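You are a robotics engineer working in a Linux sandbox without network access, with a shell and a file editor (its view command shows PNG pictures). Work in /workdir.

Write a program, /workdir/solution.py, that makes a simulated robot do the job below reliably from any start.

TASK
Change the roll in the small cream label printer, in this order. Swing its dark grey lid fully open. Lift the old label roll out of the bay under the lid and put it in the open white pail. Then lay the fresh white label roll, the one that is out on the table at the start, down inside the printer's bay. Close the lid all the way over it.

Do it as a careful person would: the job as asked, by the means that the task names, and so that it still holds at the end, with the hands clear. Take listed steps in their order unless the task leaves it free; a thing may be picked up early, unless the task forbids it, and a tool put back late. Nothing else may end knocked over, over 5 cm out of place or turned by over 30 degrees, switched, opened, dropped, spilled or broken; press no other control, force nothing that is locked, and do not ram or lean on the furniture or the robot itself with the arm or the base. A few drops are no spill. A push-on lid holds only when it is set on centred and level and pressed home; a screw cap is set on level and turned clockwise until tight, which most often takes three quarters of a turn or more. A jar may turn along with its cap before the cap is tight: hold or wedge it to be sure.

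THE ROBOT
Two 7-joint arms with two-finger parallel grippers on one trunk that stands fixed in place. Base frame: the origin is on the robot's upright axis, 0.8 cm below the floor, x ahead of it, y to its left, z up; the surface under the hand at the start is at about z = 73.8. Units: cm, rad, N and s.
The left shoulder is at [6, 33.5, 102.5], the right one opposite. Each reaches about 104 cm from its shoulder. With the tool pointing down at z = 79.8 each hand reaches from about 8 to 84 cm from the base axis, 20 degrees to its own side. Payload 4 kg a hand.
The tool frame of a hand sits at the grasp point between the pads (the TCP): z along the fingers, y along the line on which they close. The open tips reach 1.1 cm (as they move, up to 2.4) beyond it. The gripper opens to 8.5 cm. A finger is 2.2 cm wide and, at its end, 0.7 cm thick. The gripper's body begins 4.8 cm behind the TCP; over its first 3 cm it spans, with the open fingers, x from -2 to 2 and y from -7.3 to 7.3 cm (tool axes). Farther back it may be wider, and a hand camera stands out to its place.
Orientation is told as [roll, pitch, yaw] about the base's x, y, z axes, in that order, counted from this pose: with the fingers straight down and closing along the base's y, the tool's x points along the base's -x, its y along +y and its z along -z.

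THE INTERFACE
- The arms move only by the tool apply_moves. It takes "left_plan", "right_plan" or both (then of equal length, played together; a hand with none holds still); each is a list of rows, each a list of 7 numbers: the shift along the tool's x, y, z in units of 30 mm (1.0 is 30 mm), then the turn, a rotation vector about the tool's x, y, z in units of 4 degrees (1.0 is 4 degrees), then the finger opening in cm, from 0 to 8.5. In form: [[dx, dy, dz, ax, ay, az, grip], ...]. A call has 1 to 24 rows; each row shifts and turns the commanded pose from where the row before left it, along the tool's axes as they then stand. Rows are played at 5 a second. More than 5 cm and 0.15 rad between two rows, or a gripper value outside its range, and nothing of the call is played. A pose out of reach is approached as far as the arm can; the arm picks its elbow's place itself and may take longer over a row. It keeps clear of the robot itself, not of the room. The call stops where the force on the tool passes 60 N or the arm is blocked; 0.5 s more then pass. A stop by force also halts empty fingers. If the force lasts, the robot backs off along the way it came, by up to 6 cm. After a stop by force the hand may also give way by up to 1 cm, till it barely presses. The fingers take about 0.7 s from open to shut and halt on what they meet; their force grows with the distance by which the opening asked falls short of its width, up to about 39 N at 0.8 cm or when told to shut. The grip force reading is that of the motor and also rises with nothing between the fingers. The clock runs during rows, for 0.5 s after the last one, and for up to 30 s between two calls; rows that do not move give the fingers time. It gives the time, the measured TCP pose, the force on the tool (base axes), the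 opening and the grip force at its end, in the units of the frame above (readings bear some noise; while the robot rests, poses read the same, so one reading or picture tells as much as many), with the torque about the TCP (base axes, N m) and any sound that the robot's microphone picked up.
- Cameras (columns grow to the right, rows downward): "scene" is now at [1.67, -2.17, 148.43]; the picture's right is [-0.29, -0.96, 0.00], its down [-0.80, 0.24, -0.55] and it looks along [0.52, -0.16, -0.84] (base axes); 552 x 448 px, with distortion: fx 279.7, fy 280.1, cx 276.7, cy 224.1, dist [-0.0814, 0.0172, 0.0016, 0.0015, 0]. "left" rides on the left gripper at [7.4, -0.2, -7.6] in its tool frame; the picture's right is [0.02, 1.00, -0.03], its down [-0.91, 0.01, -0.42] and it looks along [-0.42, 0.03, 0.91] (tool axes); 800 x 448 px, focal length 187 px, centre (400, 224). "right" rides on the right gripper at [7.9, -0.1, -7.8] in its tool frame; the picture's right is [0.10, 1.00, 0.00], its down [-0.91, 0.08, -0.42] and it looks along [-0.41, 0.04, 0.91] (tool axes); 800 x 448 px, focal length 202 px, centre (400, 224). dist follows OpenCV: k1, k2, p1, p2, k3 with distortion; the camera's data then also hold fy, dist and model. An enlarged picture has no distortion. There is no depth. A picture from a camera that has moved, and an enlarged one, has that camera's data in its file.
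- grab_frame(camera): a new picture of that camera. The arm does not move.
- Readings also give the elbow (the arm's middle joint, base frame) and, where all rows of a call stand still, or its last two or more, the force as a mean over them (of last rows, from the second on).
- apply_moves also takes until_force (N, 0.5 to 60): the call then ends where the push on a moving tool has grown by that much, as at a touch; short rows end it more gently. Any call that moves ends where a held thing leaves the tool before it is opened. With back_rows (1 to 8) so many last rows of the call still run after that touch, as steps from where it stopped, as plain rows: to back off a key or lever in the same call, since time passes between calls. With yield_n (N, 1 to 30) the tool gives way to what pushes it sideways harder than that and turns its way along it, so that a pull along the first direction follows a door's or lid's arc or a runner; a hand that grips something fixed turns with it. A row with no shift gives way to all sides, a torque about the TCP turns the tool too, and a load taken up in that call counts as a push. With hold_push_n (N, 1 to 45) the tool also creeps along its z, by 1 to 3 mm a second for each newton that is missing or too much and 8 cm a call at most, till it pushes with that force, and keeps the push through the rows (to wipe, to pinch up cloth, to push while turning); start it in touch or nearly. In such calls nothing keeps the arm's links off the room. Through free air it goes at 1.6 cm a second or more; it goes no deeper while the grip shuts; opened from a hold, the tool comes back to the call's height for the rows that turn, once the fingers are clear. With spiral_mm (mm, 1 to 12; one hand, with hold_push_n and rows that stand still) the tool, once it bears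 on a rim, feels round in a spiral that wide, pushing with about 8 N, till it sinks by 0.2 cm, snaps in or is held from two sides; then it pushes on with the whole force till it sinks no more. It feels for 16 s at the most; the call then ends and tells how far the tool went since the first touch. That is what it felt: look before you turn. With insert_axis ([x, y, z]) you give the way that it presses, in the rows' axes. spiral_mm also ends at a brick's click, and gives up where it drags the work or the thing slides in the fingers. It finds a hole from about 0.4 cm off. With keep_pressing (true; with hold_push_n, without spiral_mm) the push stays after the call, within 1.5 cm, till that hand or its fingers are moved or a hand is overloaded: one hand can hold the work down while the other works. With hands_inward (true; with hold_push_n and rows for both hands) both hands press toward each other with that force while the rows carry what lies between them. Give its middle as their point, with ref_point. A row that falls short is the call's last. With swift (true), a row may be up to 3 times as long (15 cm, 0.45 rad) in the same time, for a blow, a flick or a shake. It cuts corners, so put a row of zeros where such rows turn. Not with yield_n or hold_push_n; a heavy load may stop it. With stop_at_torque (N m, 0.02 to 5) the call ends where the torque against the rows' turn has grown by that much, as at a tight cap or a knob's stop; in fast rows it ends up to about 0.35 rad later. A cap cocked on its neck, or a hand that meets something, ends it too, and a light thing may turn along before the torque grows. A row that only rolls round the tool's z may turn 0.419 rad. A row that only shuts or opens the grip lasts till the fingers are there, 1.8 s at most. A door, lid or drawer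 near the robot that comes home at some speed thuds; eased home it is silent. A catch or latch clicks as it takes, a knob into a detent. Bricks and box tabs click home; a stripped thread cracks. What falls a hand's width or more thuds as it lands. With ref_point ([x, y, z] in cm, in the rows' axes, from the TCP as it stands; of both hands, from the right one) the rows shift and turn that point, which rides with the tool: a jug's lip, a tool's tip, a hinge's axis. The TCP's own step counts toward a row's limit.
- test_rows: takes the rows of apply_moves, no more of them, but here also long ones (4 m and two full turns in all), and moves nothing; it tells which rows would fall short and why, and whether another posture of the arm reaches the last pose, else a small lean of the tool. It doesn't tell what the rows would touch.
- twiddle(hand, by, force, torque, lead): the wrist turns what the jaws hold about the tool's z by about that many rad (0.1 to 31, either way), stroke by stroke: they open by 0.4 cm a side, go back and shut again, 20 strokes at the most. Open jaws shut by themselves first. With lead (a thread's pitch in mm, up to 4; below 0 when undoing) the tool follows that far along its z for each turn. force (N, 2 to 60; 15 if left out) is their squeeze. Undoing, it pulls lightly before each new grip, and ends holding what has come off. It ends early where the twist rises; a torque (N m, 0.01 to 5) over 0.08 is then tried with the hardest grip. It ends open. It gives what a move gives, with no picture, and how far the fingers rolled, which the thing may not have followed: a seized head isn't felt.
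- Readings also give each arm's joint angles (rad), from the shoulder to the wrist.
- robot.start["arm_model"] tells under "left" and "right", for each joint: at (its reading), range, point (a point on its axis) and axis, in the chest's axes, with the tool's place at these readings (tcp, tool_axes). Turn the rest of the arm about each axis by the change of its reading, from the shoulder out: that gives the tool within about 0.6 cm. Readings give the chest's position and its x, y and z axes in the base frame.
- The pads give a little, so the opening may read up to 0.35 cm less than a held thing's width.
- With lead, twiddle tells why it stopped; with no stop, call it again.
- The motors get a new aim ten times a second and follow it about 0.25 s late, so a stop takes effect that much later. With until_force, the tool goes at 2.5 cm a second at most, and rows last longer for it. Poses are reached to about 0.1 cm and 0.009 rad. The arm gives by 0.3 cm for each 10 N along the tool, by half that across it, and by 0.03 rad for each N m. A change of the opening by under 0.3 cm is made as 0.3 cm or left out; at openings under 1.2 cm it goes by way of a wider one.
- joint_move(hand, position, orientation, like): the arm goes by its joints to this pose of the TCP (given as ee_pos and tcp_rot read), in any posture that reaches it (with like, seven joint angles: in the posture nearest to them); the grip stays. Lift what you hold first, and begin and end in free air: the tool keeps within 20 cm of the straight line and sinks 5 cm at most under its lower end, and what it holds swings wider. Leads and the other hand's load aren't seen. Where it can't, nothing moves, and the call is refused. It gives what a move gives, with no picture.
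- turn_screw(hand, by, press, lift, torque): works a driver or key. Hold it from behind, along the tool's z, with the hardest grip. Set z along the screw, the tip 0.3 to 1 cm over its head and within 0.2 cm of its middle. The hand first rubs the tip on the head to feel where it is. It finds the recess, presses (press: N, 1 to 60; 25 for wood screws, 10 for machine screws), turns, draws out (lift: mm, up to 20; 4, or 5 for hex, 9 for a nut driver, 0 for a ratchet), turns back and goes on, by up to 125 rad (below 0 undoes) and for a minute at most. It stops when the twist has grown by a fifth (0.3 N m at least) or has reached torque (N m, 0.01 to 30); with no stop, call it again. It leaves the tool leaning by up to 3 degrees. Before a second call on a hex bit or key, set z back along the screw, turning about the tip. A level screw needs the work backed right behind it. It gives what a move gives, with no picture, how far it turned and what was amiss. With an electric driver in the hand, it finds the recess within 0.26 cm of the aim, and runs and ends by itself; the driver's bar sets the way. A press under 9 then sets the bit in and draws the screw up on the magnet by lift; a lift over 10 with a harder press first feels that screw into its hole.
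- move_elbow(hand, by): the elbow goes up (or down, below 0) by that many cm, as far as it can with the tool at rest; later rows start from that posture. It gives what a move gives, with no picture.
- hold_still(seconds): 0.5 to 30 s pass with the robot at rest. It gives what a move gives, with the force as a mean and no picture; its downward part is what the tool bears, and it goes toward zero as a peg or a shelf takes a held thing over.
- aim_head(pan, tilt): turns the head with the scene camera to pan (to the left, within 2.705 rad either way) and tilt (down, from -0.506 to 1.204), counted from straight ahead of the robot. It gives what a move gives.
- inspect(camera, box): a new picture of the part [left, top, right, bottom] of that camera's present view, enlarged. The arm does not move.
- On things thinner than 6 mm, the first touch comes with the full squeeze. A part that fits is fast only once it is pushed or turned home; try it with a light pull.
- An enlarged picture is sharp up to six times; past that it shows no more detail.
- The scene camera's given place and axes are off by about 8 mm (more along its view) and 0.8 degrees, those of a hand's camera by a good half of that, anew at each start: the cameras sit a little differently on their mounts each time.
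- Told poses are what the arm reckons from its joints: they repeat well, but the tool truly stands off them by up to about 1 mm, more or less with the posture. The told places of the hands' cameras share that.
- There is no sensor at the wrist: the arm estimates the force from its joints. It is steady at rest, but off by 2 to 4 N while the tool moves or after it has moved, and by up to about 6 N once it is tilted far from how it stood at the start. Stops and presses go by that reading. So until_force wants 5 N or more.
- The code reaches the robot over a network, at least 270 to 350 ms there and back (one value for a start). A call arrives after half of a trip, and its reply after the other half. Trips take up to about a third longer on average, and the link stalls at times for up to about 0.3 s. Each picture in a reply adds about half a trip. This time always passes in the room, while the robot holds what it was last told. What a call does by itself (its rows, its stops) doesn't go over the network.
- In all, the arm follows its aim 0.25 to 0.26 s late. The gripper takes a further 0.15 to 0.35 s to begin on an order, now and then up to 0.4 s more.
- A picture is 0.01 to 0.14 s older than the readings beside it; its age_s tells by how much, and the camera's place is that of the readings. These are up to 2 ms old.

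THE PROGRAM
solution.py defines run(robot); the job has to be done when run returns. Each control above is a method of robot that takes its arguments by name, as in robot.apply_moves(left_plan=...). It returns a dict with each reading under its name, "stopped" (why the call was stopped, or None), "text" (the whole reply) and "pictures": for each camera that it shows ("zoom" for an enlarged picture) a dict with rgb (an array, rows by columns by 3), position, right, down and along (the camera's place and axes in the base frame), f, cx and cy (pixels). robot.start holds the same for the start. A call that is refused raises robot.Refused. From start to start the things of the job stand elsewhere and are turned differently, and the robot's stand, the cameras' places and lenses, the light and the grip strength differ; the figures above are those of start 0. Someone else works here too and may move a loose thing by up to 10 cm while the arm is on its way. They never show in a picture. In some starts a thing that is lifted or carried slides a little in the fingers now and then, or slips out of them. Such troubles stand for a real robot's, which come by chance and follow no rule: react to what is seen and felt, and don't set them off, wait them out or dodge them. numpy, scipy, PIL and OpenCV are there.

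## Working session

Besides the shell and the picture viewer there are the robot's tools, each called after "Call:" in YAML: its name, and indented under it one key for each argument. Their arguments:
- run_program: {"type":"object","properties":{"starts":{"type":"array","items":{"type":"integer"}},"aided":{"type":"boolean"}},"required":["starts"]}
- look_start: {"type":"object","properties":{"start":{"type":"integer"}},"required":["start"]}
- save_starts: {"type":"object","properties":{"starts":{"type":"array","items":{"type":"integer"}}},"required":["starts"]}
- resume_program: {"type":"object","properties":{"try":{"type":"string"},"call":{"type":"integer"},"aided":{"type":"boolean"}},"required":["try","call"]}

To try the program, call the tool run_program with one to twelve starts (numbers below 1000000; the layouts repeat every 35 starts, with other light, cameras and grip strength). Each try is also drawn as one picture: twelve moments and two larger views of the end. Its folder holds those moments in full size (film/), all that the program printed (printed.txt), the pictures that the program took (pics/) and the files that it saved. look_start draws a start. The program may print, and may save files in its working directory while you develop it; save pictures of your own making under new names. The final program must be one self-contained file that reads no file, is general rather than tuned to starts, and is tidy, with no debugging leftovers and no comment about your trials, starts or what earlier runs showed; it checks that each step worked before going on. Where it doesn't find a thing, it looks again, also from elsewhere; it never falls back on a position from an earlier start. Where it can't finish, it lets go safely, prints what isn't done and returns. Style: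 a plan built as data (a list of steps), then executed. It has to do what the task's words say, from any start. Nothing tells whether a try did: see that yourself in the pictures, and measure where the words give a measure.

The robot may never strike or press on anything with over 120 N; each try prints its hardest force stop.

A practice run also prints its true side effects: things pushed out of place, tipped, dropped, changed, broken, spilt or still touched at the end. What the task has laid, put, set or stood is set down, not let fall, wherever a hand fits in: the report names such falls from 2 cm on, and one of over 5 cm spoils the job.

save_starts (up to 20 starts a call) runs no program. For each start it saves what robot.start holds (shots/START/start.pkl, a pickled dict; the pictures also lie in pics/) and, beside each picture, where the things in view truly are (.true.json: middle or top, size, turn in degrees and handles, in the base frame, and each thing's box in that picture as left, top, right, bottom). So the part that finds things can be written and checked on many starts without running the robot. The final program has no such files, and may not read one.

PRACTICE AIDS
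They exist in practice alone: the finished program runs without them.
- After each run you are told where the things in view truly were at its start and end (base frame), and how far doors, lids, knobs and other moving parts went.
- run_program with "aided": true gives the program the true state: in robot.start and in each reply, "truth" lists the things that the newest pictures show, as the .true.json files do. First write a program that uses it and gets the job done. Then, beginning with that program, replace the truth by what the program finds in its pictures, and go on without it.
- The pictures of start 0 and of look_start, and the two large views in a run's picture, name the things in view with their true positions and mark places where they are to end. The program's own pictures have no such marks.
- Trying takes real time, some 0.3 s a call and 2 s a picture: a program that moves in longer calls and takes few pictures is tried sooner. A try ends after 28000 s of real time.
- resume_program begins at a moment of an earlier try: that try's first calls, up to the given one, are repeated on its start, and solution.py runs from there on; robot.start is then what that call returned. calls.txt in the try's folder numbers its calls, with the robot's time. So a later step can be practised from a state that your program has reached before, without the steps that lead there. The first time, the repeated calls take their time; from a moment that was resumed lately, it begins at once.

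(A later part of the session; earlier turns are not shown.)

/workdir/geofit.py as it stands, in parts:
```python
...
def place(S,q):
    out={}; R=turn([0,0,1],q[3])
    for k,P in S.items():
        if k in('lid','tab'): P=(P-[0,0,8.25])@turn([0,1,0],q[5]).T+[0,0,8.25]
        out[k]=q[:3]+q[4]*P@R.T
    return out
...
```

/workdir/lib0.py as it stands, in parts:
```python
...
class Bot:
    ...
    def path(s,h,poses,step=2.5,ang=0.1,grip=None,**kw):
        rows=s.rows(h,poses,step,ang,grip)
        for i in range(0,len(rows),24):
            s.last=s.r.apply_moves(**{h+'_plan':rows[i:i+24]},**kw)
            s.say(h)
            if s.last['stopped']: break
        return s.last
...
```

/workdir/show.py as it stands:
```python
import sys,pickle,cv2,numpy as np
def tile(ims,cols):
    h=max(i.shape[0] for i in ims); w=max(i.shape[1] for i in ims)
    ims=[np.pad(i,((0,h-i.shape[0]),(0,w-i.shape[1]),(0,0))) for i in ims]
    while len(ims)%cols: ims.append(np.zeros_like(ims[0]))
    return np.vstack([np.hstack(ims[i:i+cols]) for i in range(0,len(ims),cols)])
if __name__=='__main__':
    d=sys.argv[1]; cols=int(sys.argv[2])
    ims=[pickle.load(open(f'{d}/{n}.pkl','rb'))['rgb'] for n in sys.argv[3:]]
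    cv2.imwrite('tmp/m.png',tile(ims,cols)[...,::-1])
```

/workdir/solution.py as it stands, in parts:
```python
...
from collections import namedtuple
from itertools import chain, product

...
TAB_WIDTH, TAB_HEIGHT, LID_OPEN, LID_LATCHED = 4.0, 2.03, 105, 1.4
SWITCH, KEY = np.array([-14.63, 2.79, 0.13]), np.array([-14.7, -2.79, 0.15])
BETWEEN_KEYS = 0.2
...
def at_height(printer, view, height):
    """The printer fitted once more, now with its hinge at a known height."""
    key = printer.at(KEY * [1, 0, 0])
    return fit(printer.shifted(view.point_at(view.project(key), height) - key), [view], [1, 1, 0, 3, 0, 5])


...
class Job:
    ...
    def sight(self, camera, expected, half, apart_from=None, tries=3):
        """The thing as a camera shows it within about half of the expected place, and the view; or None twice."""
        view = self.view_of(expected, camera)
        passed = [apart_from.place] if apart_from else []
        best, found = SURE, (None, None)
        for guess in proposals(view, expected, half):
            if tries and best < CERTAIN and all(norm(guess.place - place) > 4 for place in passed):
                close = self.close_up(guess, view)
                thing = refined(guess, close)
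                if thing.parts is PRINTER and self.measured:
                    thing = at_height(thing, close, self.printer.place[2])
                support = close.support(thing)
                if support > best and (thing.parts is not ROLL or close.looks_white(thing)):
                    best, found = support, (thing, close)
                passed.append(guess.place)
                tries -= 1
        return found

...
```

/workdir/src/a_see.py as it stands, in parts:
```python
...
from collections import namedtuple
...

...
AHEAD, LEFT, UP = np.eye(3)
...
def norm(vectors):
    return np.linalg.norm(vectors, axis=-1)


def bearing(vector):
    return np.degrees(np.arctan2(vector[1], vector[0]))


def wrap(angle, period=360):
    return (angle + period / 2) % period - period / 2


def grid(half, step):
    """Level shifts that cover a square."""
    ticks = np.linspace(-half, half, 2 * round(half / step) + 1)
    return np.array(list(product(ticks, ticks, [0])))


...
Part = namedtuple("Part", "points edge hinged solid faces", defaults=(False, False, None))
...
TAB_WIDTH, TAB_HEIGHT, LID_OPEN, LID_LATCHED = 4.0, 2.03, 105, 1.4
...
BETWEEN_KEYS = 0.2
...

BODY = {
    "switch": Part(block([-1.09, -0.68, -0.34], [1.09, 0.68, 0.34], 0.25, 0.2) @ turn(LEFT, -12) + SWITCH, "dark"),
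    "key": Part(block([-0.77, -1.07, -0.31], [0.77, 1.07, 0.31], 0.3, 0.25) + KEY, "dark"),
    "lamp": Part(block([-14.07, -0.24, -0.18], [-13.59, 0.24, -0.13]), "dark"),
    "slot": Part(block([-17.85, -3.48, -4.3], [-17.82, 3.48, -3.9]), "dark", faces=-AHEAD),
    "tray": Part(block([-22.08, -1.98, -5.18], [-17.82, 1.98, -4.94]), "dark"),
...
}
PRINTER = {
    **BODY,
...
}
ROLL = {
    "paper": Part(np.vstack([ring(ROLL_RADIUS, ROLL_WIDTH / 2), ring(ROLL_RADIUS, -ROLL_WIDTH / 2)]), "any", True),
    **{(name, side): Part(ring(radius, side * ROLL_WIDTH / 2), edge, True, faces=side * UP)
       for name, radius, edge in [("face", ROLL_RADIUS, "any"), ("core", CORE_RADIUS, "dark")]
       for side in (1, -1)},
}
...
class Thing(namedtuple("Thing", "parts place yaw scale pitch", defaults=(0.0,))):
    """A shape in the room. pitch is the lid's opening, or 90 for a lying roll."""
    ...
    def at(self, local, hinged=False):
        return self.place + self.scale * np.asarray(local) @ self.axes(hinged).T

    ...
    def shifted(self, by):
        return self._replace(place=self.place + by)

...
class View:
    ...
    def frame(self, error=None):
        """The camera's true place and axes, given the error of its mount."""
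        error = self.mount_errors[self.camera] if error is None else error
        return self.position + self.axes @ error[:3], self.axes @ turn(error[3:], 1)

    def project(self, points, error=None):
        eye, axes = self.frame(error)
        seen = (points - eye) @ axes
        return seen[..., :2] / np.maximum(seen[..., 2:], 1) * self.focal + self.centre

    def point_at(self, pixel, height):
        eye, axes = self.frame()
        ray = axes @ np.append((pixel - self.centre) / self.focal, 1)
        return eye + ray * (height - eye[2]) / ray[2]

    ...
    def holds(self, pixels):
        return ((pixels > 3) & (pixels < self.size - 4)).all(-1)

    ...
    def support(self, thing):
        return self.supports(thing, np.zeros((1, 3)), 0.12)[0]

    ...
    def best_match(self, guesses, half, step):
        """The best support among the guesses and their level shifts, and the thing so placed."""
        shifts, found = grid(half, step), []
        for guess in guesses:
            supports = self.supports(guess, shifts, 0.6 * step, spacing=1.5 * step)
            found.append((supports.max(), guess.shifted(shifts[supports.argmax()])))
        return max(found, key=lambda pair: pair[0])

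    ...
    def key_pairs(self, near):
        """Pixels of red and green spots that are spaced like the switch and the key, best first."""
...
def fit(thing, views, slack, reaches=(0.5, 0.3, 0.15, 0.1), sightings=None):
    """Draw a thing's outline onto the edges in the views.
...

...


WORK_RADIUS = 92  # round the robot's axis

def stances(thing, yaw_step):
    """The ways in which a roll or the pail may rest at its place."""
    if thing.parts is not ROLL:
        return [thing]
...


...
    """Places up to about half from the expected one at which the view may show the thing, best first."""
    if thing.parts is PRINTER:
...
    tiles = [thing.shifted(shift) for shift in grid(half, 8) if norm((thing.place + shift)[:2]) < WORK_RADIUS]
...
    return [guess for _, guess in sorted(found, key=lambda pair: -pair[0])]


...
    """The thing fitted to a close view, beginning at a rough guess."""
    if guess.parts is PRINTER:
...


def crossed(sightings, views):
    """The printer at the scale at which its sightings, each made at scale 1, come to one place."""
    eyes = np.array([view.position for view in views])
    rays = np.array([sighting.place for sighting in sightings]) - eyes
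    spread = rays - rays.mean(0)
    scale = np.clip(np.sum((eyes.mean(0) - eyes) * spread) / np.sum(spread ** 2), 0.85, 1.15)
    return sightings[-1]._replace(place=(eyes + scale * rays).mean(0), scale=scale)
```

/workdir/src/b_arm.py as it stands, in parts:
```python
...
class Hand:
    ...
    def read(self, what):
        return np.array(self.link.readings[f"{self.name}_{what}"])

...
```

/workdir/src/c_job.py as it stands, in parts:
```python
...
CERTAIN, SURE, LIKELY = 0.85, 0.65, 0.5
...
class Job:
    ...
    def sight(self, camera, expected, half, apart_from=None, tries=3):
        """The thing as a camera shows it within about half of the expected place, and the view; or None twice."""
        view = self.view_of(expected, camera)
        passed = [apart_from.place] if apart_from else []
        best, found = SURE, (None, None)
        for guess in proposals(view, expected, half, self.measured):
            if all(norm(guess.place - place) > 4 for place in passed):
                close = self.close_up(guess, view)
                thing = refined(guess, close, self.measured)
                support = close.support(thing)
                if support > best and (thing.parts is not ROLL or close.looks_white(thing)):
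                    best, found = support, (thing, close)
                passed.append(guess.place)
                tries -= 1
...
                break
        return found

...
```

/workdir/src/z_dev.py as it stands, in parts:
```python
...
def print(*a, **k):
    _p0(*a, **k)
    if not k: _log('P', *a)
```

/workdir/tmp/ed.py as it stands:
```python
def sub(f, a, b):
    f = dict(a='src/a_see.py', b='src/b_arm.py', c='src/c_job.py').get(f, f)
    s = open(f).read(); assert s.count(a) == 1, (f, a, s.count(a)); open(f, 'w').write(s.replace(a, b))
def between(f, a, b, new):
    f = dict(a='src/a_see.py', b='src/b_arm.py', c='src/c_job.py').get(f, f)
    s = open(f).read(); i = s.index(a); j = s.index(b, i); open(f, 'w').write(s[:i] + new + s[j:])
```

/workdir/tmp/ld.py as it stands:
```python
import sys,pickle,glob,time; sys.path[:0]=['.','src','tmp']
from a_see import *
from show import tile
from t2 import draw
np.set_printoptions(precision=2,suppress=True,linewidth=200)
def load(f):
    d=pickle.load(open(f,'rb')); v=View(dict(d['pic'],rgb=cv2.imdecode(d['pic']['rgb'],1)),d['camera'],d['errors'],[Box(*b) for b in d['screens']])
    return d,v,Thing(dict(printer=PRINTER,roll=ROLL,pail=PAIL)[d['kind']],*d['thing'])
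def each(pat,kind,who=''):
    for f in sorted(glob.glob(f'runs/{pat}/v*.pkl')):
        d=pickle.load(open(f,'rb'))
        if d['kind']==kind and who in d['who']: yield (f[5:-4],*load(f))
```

View /workdir/tmp/m.png

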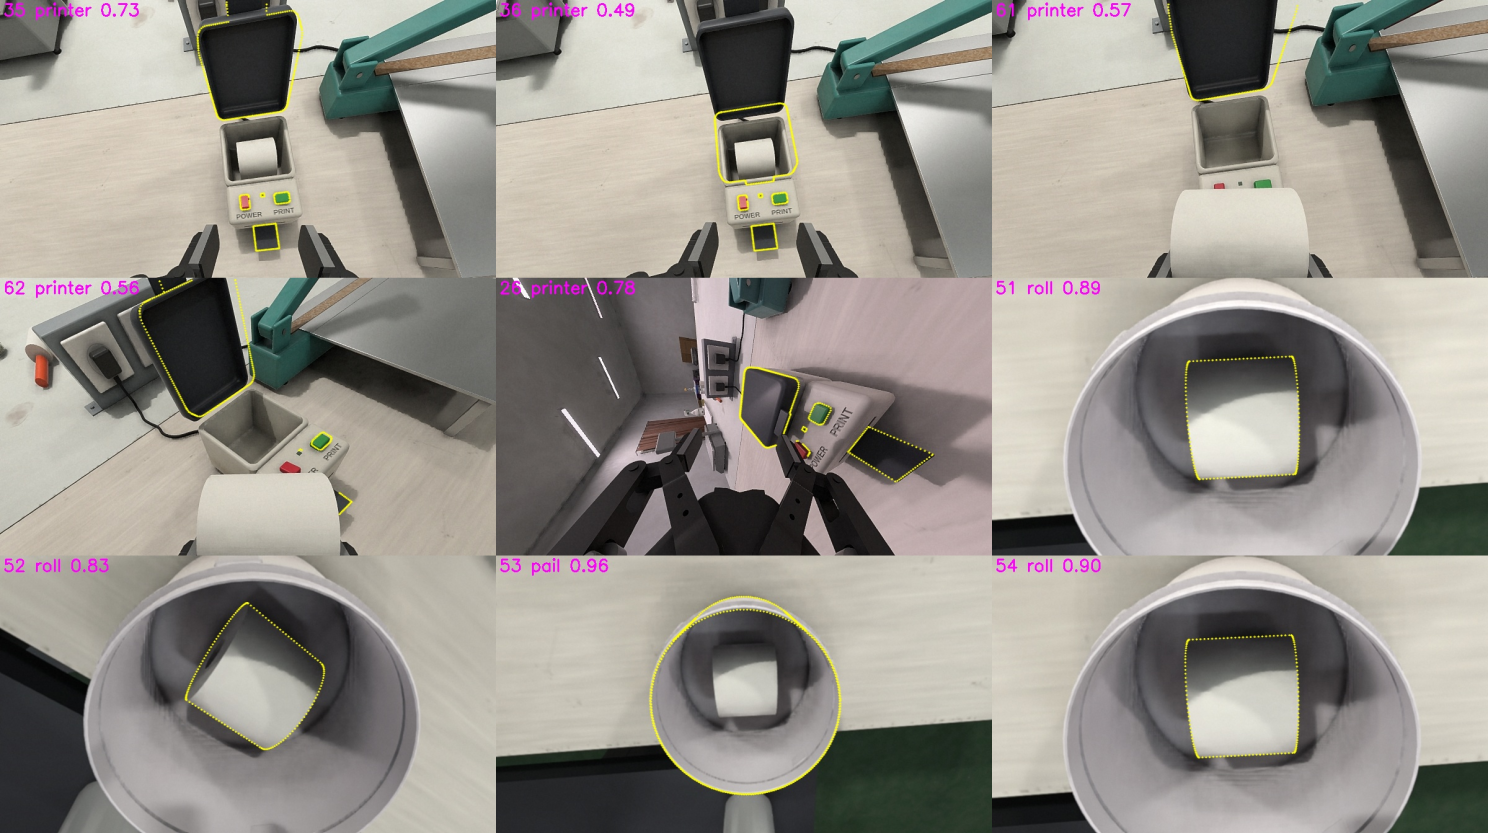

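```bash
cd /workdir && python3 - <<'EOF'
import sys; sys.path.insert(0,'/workdir/tmp'); from ed import *
s=open('src/a_see.py').read()
i=s.index('    "lid": Part('); j=s.index('    "switch": Part(')
lid=s[i:j]
sub('a', 'PRINTER = {\n'+lid, 'BODY = {\n')
sub('a', '}\nROLL = {', '}\nPRINTER = {\n    **BODY,\n'+lid+'}\nROLL = {')
between('a', "def printers_at_keys", "WORK_RADIUS", '''def printers_at_keys(view, expected, level):
    """Printers fitted to the view's red and green spots; if level, at the height of the expected one."""
    eye, height = view.frame()[0], expected.at(KEY)[2]
    slack = [2, 2, 0 if level else 2, 5, 0, 5]
    for pair in view.key_pairs(expected.at(KEY)):
        switch, key = (view.point_at(pixel, height) - eye for pixel in pair)
        stretch = 1 if level else expected.scale * norm(SWITCH - KEY) / norm(switch - key)
        body = Thing(BODY, 0 * UP, wrap(bearing(switch - key) - bearing(SWITCH - KEY)), expected.scale)
        body = body.shifted(eye + stretch * (switch + key) / 2 - body.at((SWITCH + KEY) / 2))
        printer = fit(body, [view], slack, (0.6, 0.3, 0.15))._replace(parts=PRINTER)
        for step, reaches in (0.6, (0.6, 0.3)), (0.3, (0.3, 0.15, 0.1)):
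            lids = [printer._replace(pitch=angle) for angle in np.arange(0, LID_OPEN + 1, 5 * step)]
            printer = fit(view.best_match(lids, step, step)[1], [view], slack, reaches)
        yield printer


''')
sub('a', "np.array([-14.63, 2.79, 0.13]), np.array([-14.7, -2.79, 0.15])", "np.array([-14.63, 2.79, 0.14]), np.array([-14.7, -2.79, 0.14])")
between('a', "def proposals", "def crossed", '''def proposals(view, thing, half, level):
    """Places up to about half from the expected one at which the view may show the thing, best first."""
    if thing.parts is PRINTER:
        return islice(printers_at_keys(view, thing, level), 6)
    tiles = [thing.shifted(shift) for shift in grid(half, 8) if norm((thing.place + shift)[:2]) < WORK_RADIUS]
    found = [view.best_match(stances(tile, 12), 4, 0.5) for tile in tiles if view.holds(view.project(tile.place))]
    return [guess for _, guess in sorted(found, key=lambda pair: -pair[0])]


def refined(guess, view, level):
    """The thing fitted to a close view, beginning at a rough guess."""
    if guess.parts is PRINTER:
        return next(printers_at_keys(view, guess, level), guess)
    guess = view.best_match(stances(guess, 4), 3, 0.3)[1]
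    return fit(guess, [view], [1, 1, 0.5, 10, 0, 0] if guess.parts is ROLL else [1, 1, 0, 0, 0, 0])


''')
sub('a', "import chain, product", "import chain, islice, product")
sub('c', "proposals(view, expected, half)", "proposals(view, expected, half, self.measured)")
sub('c', '''refined(guess, close)
                if thing.parts is PRINTER and self.measured:
                    thing = at_height(thing, close, self.printer.place[2])
''', '''refined(guess, close, self.measured)
''')
sub('c', '''            if tries and best < CERTAIN and all(norm''', '''            if all(norm''')
sub('c', '''                tries -= 1
''', '''                tries -= 1
            if not tries or best > CERTAIN:
                break
''')
EOF
cat > tmp/t7.py <<'EOF'
from ld import *
import collections
R=collections.defaultdict(list)
for n,d,v,t in each(sys.argv[1],'printer','sight'):
    if d['sup']<.4: continue
    level='measure' not in d['who']; t0=time.time()
    f=refined(t._replace(pitch=50),v,level); dt=time.time()-t0
    x=[x for x in d['truth'] if x['name']=='printer lid']
    ref=(x[0]['pivot'],x[0]['now']) if x and level else (t.place,t.pitch)
    s=float(v.support(f))
    if abs(f.pitch-ref[1])>2 or s<.78: print('  ',n,d['who'][-20:],'was %.2f p %.1f now %.2f p %.1f'%(d['sup'],t.pitch,s,f.pitch))
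    R[d['who'][-25:],d['camera']=='scene'].append((round(s,2),norm((f.place-ref[0])[:2]),f.pitch-ref[1],dt,n))
for k,r in R.items():
    r.sort(); a=np.array([x[:4] for x in r]); print(k,len(r),'min',r[0][0],'med',np.median(abs(a),0),'max',abs(a).max(0))
EOF
python3 tmp/t7.py '019*' > tmp/o1 & python3 tmp/t7.py '01[018]*'; wait; cat tmp/o1
```

```text
   010_start19/v001 _printer/sweep/sight was 0.84 p 4.6 now 0.90 p -1.6
   010_start3/v048 find/look/sight was 0.90 p 8.0 now 0.88 p 8.3
   011_start17/v004 easure_printer/sight was 0.90 p 18.8 now 0.90 p 16.7
   011_start19/v001 _printer/sweep/sight was 0.84 p 4.6 now 0.90 p -1.6
   011_start19/v009 easure_printer/sight was 0.90 p 6.8 now 0.90 p 1.6
('asure_printer/sweep/sight', True) 14 min 0.85 med [0.91 0.06 0.38 0.5 ] max [0.92 0.73 6.14 0.54]
('ode/measure_printer/sight', False) 84 min 0.85 med [0.92 0.02 0.51 0.47] max [0.97 0.08 5.19 0.54]
('find/look/sight', False) 147 min 0.84 med [0.92 0.09 0.5  0.47] max [0.96 0.21 2.46 0.54]
   019_start35/v001 _printer/sweep/sight was 0.81 p 32.0 now 0.85 p 14.6
   019_start36/v001 _printer/sweep/sight was 0.81 p 22.7 now 0.84 p 3.4
   019_start36/v009 easure_printer/sight was 0.76 p 7.5 now 0.76 p 7.5
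   019_start36/v010 _printer/sweep/sight was 0.81 p 22.7 now 0.84 p 3.4
   019_start36/v017 _printer/sweep/sight was 0.81 p 22.7 now 0.84 p 3.4
   019_start40/v001 _printer/sweep/sight was 0.80 p 26.4 now 0.82 p -2.0
   019_start40/v027 find/look/sight was 0.78 p 105.8 now 0.78 p 105.8
   019_start40/v028 find/look/sight was 0.78 p 105.8 now 0.78 p 105.7
   019_start40/v043 find/look/sight was 0.77 p 106.0 now 0.77 p 105.8
   019_start40/v058 find/look/sight was 0.77 p 106.1 now 0.77 p 105.8
   019_start41/v001 _printer/sweep/sight was 0.85 p 16.4 now 0.85 p 20.5
   019_start41/v028 find/look/sight was 0.72 p 105.5 now 0.72 p 105.5
   019_start44/v035 find/look/sight was 0.73 p 90.5 now 0.87 p 104.8
   019_start44/v036 find/look/sight was 0.49 p 0.9 now 0.87 p 105.0
   019_start44/v052 find/look/sight was 0.72 p 90.4 now 0.86 p 105.0
   019_start44/v061 find/look/sight was 0.57 p 73.5 now 0.93 p 104.8
   019_start44/v064 find/look/sight was 0.50 p 56.8 now 0.95 p 105.0
   019_start44/v066 genexpr>/sweep/sight was 0.78 p 98.6 now 0.76 p 90.4
   019_start44/v072 find/look/sight was 0.51 p 67.1 now 0.94 p 104.8
   019_start44/v073 find/look/sight was 0.74 p 85.0 now 0.91 p 105.2
   019_start44/v076 find/look/sight was 0.54 p 68.4 now 0.93 p 104.8
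   019_start44/v077 find/look/sight was 0.64 p 78.9 now 0.93 p 105.2
   019_start44/v079 genexpr>/sweep/sight was 0.77 p 91.3 now 0.77 p 91.4
   019_start44/v085 find/look/sight was 0.55 p 69.0 now 0.93 p 104.7
   019_start44/v095 find/look/sight was 0.74 p 90.6 now 0.88 p 104.7
   019_start44/v099 find/look/sight was 0.72 p 90.6 now 0.87 p 104.7
   019_start44/v102 find/look/sight was 0.73 p 90.7 now 0.88 p 104.6
   019_start44/v105 find/look/sight was 0.71 p 90.6 now 0.86 p 104.7
   019_start44/v108 find/look/sight was 0.71 p 90.6 now 0.86 p 104.7
   019_start46/v035 find/look/sight was 0.72 p 91.4 now 0.79 p 104.7
   019_start46/v036 find/look/sight was 0.58 p 1.2 now 0.79 p 104.7
   019_start62/v034 find/look/sight was 0.78 p 105.2 now 0.78 p 104.9
   019_start62/v049 find/look/sight was 0.73 p 91.1 now 0.81 p 105.0
('asure_printer/sweep/sight', True) 10 min 0.8 med [ 0.84  0.89 10.77  0.5 ] max [ 0.88  2.91 28.47  0.53]
('ode/measure_printer/sight', False) 47 min 0.76 med [0.91 0.   0.01 0.49] max [0.96 0.01 0.27 0.54]
('find/look/sight', False) 74 min 0.72 med [0.87 0.   0.08 0.48] max [  0.95   1.13 104.13   0.55]
('<genexpr>/sweep/sight', True) 3 min 0.76 med [0.77 0.   0.13 0.55] max [0.89 0.01 8.12 0.56]
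```

```bash
cd /workdir && ls && wc -l src/*.py && cat mk.sh && cat src/a_see.py
```

```text
body.py
geo.py
geofit.py
lg.sh
lib0.py
mk.sh
mont.py
pics
rep.py
runs
shots
show.py
solution.py
src
start0
summ.py
tmp
vs.py
  386 src/a_see.py
  172 src/b_arm.py
  482 src/c_job.py
   53 src/z_dev.py
 1093 total
#!/bin/sh
cd /workdir; cat src/a_see.py src/b_arm.py src/c_job.py "$@" > solution.py; python3 -c "import solution"
"""Change the roll in the label printer.

Things are found by fitting outline models to the pictures. The printer, seen
from several sides, also gives the table's height, the size of the things and
the errors of the camera mounts. The job itself is the list PLAN at the end.
Lengths are in cm, forces in N and angles in degrees, unless said otherwise.
"""
from collections import namedtuple
from itertools import chain, islice, product

import cv2
import numpy as np
from scipy.ndimage import map_coordinates, maximum_filter
from scipy.optimize import least_squares
from scipy.spatial.transform import Rotation

AHEAD, LEFT, UP = np.eye(3)


class Mishap(Exception):
    """An attempt at a step went wrong; the step may be tried again."""


def turn(axis, angle):
    return Rotation.from_rotvec(axis * np.radians(angle)).as_matrix()


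def norm(vectors):
    return np.linalg.norm(vectors, axis=-1)


def bearing(vector):
    return np.degrees(np.arctan2(vector[1], vector[0]))


def wrap(angle, period=360):
    return (angle + period / 2) % period - period / 2


def grid(half, step):
    """Level shifts that cover a square."""
    ticks = np.linspace(-half, half, 2 * round(half / step) + 1)
    return np.array(list(product(ticks, ticks, [0])))


# ------------------------------------------------------------------ shapes

# A convex piece of a thing. edge: "dark" if it is darker than what surrounds
# it, "any" for any contrast, None if its outline isn't used. A hinged piece
# follows the thing's pitch, a solid one hides what lies behind it, and a flat
# one shows only from the side that it faces.
Part = namedtuple("Part", "points edge hinged solid faces", defaults=(False, False, None))


def block(low, high, corner=0.0, top=0.0):
    """Points on a box whose upright and top edges are rounded."""
    middle, half = np.add(high, low)[:2] / 2, np.subtract(high, low)[:2] / 2
    points = []
    for quarter, signs in enumerate([(1, 1), (-1, 1), (-1, -1), (1, -1)]):
        centre = middle + signs * (half - corner)
        for angle in np.radians(90 * quarter + np.linspace(0, 90, 5)):
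            out = np.array([np.cos(angle), np.sin(angle)])
            points.append([*(centre + corner * out), low[2]])
            for rise in np.radians([0, 30, 60, 90]):
                points.append([*(centre + (corner - top + top * np.cos(rise)) * out),
                               high[2] - top + top * np.sin(rise)])
    return np.array(points)


def ring(radius, height):
    angles = np.linspace(0, 2 * np.pi, 48, endpoint=False)
    return np.c_[radius * np.cos(angles), radius * np.sin(angles), np.full(48, height)]


# Proportions at scale 1. The printer's origin is the middle of its hinge, with
# x toward its back. A roll's origin is its middle, the pail's is its foot.
HINGE_HEIGHT, DECK, LID_FRONT, LID_TOP = 8.25, -0.2, -11.2, 2.62
TAB_WIDTH, TAB_HEIGHT, LID_OPEN, LID_LATCHED = 4.0, 2.03, 105, 1.4
SWITCH, KEY = np.array([-14.63, 2.79, 0.14]), np.array([-14.7, -2.79, 0.14])
BETWEEN_KEYS = 0.2
CRADLE = np.array([-6.41, 0, -3.33])
ROLL_RADIUS, ROLL_WIDTH, CORE_RADIUS = 3.58, 6.17, 1.41
PAIL_RADIUS, PAIL_HEIGHT, PAIL_FLOOR = 7.9, 13.5, 0.7

BODY = {
    "switch": Part(block([-1.09, -0.68, -0.34], [1.09, 0.68, 0.34], 0.25, 0.2) @ turn(LEFT, -12) + SWITCH, "dark"),
    "key": Part(block([-0.77, -1.07, -0.31], [0.77, 1.07, 0.31], 0.3, 0.25) + KEY, "dark"),
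    "lamp": Part(block([-14.07, -0.24, -0.18], [-13.59, 0.24, -0.13]), "dark"),
    "slot": Part(block([-17.85, -3.48, -4.3], [-17.82, 3.48, -3.9]), "dark", faces=-AHEAD),
    "tray": Part(block([-22.08, -1.98, -5.18], [-17.82, 1.98, -4.94]), "dark"),
    "front": Part(block([-17.8, -5.7, -8], [-11, 5.7, DECK - 0.1]), None, solid=True),
    "back wall": Part(block([-1, -5.7, -8], [-0.4, 5.7, DECK]), None, solid=True),
    "left wall": Part(block([-11, 5, -8], [-1, 5.7, DECK]), None, solid=True),
    "right wall": Part(block([-11, -5.7, -8], [-1, -5, DECK]), None, solid=True),
}
PRINTER = {
    **BODY,
    "lid": Part(block([LID_FRONT, -5.7, 0.11], [-0.11, 5.7, LID_TOP], 1.15, 0.72), "dark", True, True),
    "tab": Part(block([-12.62, -1.97, 1.8], [-11.1, 1.97, 2.31], 0.15, 0.1), "dark", True, True),
}
ROLL = {
    "paper": Part(np.vstack([ring(ROLL_RADIUS, ROLL_WIDTH / 2), ring(ROLL_RADIUS, -ROLL_WIDTH / 2)]), "any", True),
    **{(name, side): Part(ring(radius, side * ROLL_WIDTH / 2), edge, True, faces=side * UP)
       for name, radius, edge in [("face", ROLL_RADIUS, "any"), ("core", CORE_RADIUS, "dark")]
       for side in (1, -1)},
}
PAIL = {
    "wall": Part(np.vstack([ring(PAIL_RADIUS, PAIL_HEIGHT), ring(PAIL_RADIUS - 0.1, 0.2)]), "any"),
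    "rim": Part(ring(PAIL_RADIUS - 0.05, PAIL_HEIGHT), "any"),
}


class Box(namedtuple("Box", "origin axes low high")):
    """A box that reaches from low to high along its own axes."""

    def hides(self, points, eye):
        start = (points - self.origin) @ self.axes
        way = (eye - points) @ self.axes + 1e-9
        cuts = (self.low - start) / way, (self.high - start) / way
        enter, leave = np.minimum(*cuts).max(1), np.maximum(*cuts).min(1)
        return (enter < leave) & (leave > 0) & (enter < 1)

    def distance(self, points):
        local = (points - self.origin) @ self.axes
        return norm(local - np.clip(local, self.low, self.high))


class Thing(namedtuple("Thing", "parts place yaw scale pitch", defaults=(0.0,))):
    """A shape in the room. pitch is the lid's opening, or 90 for a lying roll."""

    def axes(self, hinged=False):
        return turn(UP, self.yaw) @ turn(LEFT, self.pitch * hinged)

    def at(self, local, hinged=False):
        return self.place + self.scale * np.asarray(local) @ self.axes(hinged).T

    def local(self, point):
        return (point - self.place) @ self.axes() / self.scale

    def shifted(self, by):
        return self._replace(place=self.place + by)

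    def changed(self, by):
        """The thing with its x, y, z, yaw, scale and pitch changed by so much."""
        return Thing(self.parts, self.place + by[:3], self.yaw + by[3], self.scale + by[4], self.pitch + by[5])

    def boxes(self):
        return {name: Box(self.place, self.axes(part.hinged),
                          self.scale * part.points.min(0), self.scale * part.points.max(0))
                for name, part in self.parts.items()}

    def solids(self):
        return {name: box for name, box in self.boxes().items() if self.parts[name].solid}


# ------------------------------------------------------------------ pictures

LEAST_OUTLINE = 20  # a shorter visible outline counts for less


class Outline(namedtuple("Outline", "local hinged dark normals")):
    """Points on a thing's visible edges, with their outward normals in the picture."""

    def points(self, thing):
        return np.where(self.hinged[:, None], thing.at(self.local, True), thing.at(self.local))


class View:
    """A picture, its camera, and the boxes that may stand in the way of things."""

    def __init__(self, picture, camera, mount_errors, screens=()):
        self.camera, self.mount_errors, self.screens = camera, mount_errors, list(screens)
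        self.position = np.array(picture["position"])
        self.axes = np.column_stack([picture[name] for name in ("right", "down", "along")])
        self.focal = np.array([picture["f"], picture.get("fy", picture["f"])], np.float32)
        self.centre = np.array([picture["cx"], picture["cy"]], np.float32)
        self.rgb = np.asarray(picture["rgb"], np.uint8)
        self.size = np.array(self.rgb.shape[1::-1])
        if picture.get("dist") is not None:
            lens = np.vstack([np.c_[np.diag(self.focal), self.centre], UP])
            self.rgb = cv2.undistort(self.rgb, lens, np.array(picture["dist"], float))
        self.shade = (self.rgb.min(2) + self.rgb.mean(2)).astype(np.float32) / 2
        down, right = np.gradient(cv2.GaussianBlur(self.shade, (0, 0), 1.0))
        self.slope = right + 1j * down
        self.grain = max(0.35, 1.8 * float(np.median(abs(self.slope))))
        self.edges = self.slope / np.hypot(abs(self.slope), self.grain)

    def frame(self, error=None):
        """The camera's true place and axes, given the error of its mount."""
        error = self.mount_errors[self.camera] if error is None else error
        return self.position + self.axes @ error[:3], self.axes @ turn(error[3:], 1)

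    def project(self, points, error=None):
        eye, axes = self.frame(error)
        seen = (points - eye) @ axes
        return seen[..., :2] / np.maximum(seen[..., 2:], 1) * self.focal + self.centre

    def point_at(self, pixel, height):
        eye, axes = self.frame()
        ray = axes @ np.append((pixel - self.centre) / self.focal, 1)
        return eye + ray * (height - eye[2]) / ray[2]

    def pixels_per_cm(self, point):
        return self.focal[0] / max((point - self.position) @ self.axes[:, 2], 5)

    def holds(self, pixels):
        return ((pixels > 3) & (pixels < self.size - 4)).all(-1)

    def outline(self, thing, spacing=0.25):
        eye, solids, pieces = self.frame()[0], thing.solids(), []
        for name, part in thing.parts.items():
            points = thing.at(part.points, part.hinged)
            sight = eye - points.mean(0)
            averted = part.faces is not None and thing.axes(part.hinged) @ part.faces @ sight < 0.15 * norm(sight)
            if part.edge is None or averted:
                continue
            pixels = self.project(points)
            hull = cv2.convexHull(pixels.astype(np.float32), returnPoints=False)[:, 0]
            hull = np.append(hull, hull[0])
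            run = np.append(0, np.cumsum(norm(np.diff(points[hull], axis=0))))
            marks = np.arange(spacing / 2, run[-1], spacing)
            local = np.column_stack([np.interp(marks, run, column) for column in part.points[hull].T])
            sides = (np.diff(pixels[hull], axis=0) @ [1, 1j])[np.searchsorted(run, marks) - 1]
            points = thing.at(local, part.hinged)
            shown = self.holds(self.project(points))
            for box in self.screens + [box for other, box in solids.items() if other != name]:
                shown &= ~box.hides(points, eye)
            if name == "tab":  # it doesn't stand out against the lid behind it
                shown &= ~solids["lid"].hides(points, 2 * points - eye)
            count = shown.sum()
            pieces.append((local[shown], np.full(count, part.hinged), np.full(count, part.edge == "dark"),
                           -1j * np.exp(1j * np.angle(sides[shown]))))
        return Outline(*map(np.concatenate, zip(*pieces)))

    def supports(self, thing, shifts, slop, spacing=0.25):
        """For each shift of the thing: the share of its outline that has an edge within slop."""
        outline = self.outline(thing, spacing)
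        eye, axes = self.frame()
        seen = np.float32((outline.points(thing) - eye) @ axes).T[:, None] + np.float32(shifts @ axes).T[..., None]
        columns, rows = seen[:2] / np.maximum(seen[2], 1) * self.focal[:, None, None] + self.centre[:, None, None]
        normals, best = np.complex64(outline.normals), 0
        spread = max(slop * self.pixels_per_cm(thing.place) - 0.8, 0)
        for offset in np.linspace(-spread, spread, int(spread + 1.7)).tolist():
            edge = self.edges[np.clip(rows + offset * normals.imag + 0.5, 0, self.size[1] - 1).astype(np.int32),
                              np.clip(columns + offset * normals.real + 0.5, 0, self.size[0] - 1).astype(np.int32)]
            agreement = (edge * normals.conj()).real
            best = np.maximum(best, np.where(outline.dark, agreement, abs(agreement)))
        return np.square(np.square(best)).sum(1) / max(len(normals), LEAST_OUTLINE / spacing)

    def support(self, thing):
        return self.supports(thing, np.zeros((1, 3)), 0.12)[0]

    def looks_white(self, roll):
        hull = cv2.convexHull(self.project(roll.at(ROLL["paper"].points, True)).astype(np.int32))
        inside = self.shade[cv2.fillConvexPoly(np.zeros(self.shade.shape, np.uint8), hull, 1) > 0]
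        return np.sum(inside < 0.55 * np.median(self.shade)) < 0.25 * len(inside)

    def best_match(self, guesses, half, step):
        """The best support among the guesses and their level shifts, and the thing so placed."""
        shifts, found = grid(half, step), []
        for guess in guesses:
            supports = self.supports(guess, shifts, 0.6 * step, spacing=1.5 * step)
            found.append((supports.max(), guess.shifted(shifts[supports.argmax()])))
        return max(found, key=lambda pair: pair[0])

    def nearest_edges(self, thing, reach):
        """The outline, the edge pixel within reach of each of its points, and its weight."""
        outline = self.outline(thing)
        span = max(2.5, reach * self.pixels_per_cm(thing.place))
        offsets = np.arange(-span, span, 0.25)
        normals = outline.normals[:, None]
        probes = (self.project(outline.points(thing)) @ [1, 1j])[:, None] + offsets * normals
        slope = (map_coordinates(self.slope, [probes.imag, probes.real], order=2, prefilter=False) * normals.conj()).real
        slope = np.where(outline.dark[:, None], np.maximum(slope, 0), abs(slope))
        chosen = np.arange(len(slope)), (slope * np.exp(-0.5 * (offsets / span) ** 2)).argmax(1)
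        return outline, probes[chosen], slope[chosen] / np.hypot(slope[chosen], 2 * self.grain)

    def colour_spots(self, channel, radius):
        """Round spots in which one colour channel stands out: (strength, pixel) of each."""
        logs = np.log(cv2.GaussianBlur(self.rgb.astype(np.float32), (0, 0), 0.7) + 12)
        logs -= np.median(logs[logs.sum(2) >= np.median(logs.sum(2))], axis=0)
        excess = np.maximum(logs[..., channel] - np.delete(logs, channel, 2).max(2), 0)
        spots = cv2.GaussianBlur(excess, (0, 0), 0.6 * radius) - cv2.GaussianBlur(excess, (0, 0), 1.8 * radius)
        rows, columns = np.nonzero((spots == maximum_filter(spots, int(2 * radius) + 3)) & (spots > 0.03))
        return [(spots[row, column], np.array([column, row])) for row, column in zip(rows, columns)]

    def key_pairs(self, near):
        """Pixels of red and green spots that are spaced like the switch and the key, best first."""
        radius, pairs = 0.9 * self.pixels_per_cm(near), []
        for (redness, red), (greenness, green) in product(self.colour_spots(0, radius), self.colour_spots(1, radius)):
            if norm(red - green) < 15 * radius:
                gap = norm(self.point_at(red, near[2]) - self.point_at(green, near[2]))
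                if 0.7 < gap / norm(SWITCH - KEY) < 1.4:
                    pairs.append((redness * greenness, np.array([red, green])))
        return [pair for _, pair in sorted(pairs, key=lambda entry: -entry[0])]


MOUNT_SLACK = {"scene": [0.7, 0.7, 1.2, 0.8, 0.8, 0.8],
               "left": [0.4, 0.4, 0.7, 0.45, 0.45, 0.45],
               "right": [0.4, 0.4, 0.7, 0.45, 0.45, 0.45]}
POSE_SLACK = 0.04


def fit(thing, views, slack, reaches=(0.5, 0.3, 0.15, 0.1), sightings=None):
    """Draw a thing's outline onto the edges in the views.

    slack tells how far its x, y, z, yaw, scale and pitch may be off. Given
    sightings, the thing as each view alone shows it, the errors of the camera
    mounts are fitted along with it.
    """
    calibrate = sightings is not None
    values = np.zeros(6 + (18 + 3 * len(views)) * calibrate)

    def mounts(values):
        return {camera: part * MOUNT_SLACK[camera] for camera, part in zip(MOUNT_SLACK, values[6:24].reshape(-1, 6))}

    def misfits(values, matches, reach):
        moved, found = thing.changed(values[:6] * slack), [values]
        for index, (view, (outline, pixels, weights)) in enumerate(zip(views, matches)):
            error = None
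            if calibrate:
                error = mounts(values)[view.camera]
                error[:3] += POSE_SLACK * values[24:].reshape(-1, 3)[index]
            gaps = ((view.project(outline.points(moved), error) @ [1, 1j] - pixels) * outline.normals.conj()).real
            gaps /= view.pixels_per_cm(thing.place) * 0.4 * reach
            found.append(weights * np.sign(gaps) * np.sqrt(np.log1p(gaps ** 2)) * 5 * reach)
        return np.concatenate(found)

    for reach in reaches:
        sightings = sightings or [thing.changed(values[:6] * slack)] * len(views)
        matches = [view.nearest_edges(seen, reach) for view, seen in zip(views, sightings)]
        values, sightings = least_squares(misfits, values, args=(matches, reach), max_nfev=25).x, None
        views[0].mount_errors.update(mounts(values))
    return thing.changed(values[:6] * slack)


def printers_at_keys(view, expected, level):
    """Printers fitted to the view's red and green spots; if level, at the height of the expected one."""
    eye, height = view.frame()[0], expected.at(KEY)[2]
    slack = [2, 2, 0 if level else 2, 5, 0, 5]
    for pair in view.key_pairs(expected.at(KEY)):
        switch, key = (view.point_at(pixel, height) - eye for pixel in pair)
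        stretch = 1 if level else expected.scale * norm(SWITCH - KEY) / norm(switch - key)
        body = Thing(BODY, 0 * UP, wrap(bearing(switch - key) - bearing(SWITCH - KEY)), expected.scale)
        body = body.shifted(eye + stretch * (switch + key) / 2 - body.at((SWITCH + KEY) / 2))
        printer = fit(body, [view], slack, (0.6, 0.3, 0.15))._replace(parts=PRINTER)
        for step, reaches in (0.6, (0.6, 0.3)), (0.3, (0.3, 0.15, 0.1)):
            lids = [printer._replace(pitch=angle) for angle in np.arange(0, LID_OPEN + 1, 5 * step)]
            printer = fit(view.best_match(lids, step, step)[1], [view], slack, reaches)
        yield printer


WORK_RADIUS = 92  # round the robot's axis


def stances(thing, yaw_step):
    """The ways in which a roll or the pail may rest at its place."""
    if thing.parts is not ROLL:
        return [thing]
    return [thing._replace(pitch=0)] + [thing._replace(pitch=90, yaw=thing.yaw + yaw) for yaw in range(0, 180, yaw_step)]


def proposals(view, thing, half, level):
    """Places up to about half from the expected one at which the view may show the thing, best first."""
    if thing.parts is PRINTER:
        return islice(printers_at_keys(view, thing, level), 6)
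    tiles = [thing.shifted(shift) for shift in grid(half, 8) if norm((thing.place + shift)[:2]) < WORK_RADIUS]
    found = [view.best_match(stances(tile, 12), 4, 0.5) for tile in tiles if view.holds(view.project(tile.place))]
    return [guess for _, guess in sorted(found, key=lambda pair: -pair[0])]


def refined(guess, view, level):
    """The thing fitted to a close view, beginning at a rough guess."""
    if guess.parts is PRINTER:
        return next(printers_at_keys(view, guess, level), guess)
    guess = view.best_match(stances(guess, 4), 3, 0.3)[1]
    return fit(guess, [view], [1, 1, 0.5, 10, 0, 0] if guess.parts is ROLL else [1, 1, 0, 0, 0, 0])


def crossed(sightings, views):
    """The printer at the scale at which its sightings, each made at scale 1, come to one place."""
    eyes = np.array([view.position for view in views])
    rays = np.array([sighting.place for sighting in sightings]) - eyes
    spread = rays - rays.mean(0)
    scale = np.clip(np.sum((eyes.mean(0) - eyes) * spread) / np.sum(spread ** 2), 0.85, 1.15)
    return sightings[-1]._replace(place=(eyes + scale * rays).mean(0), scale=scale)
```

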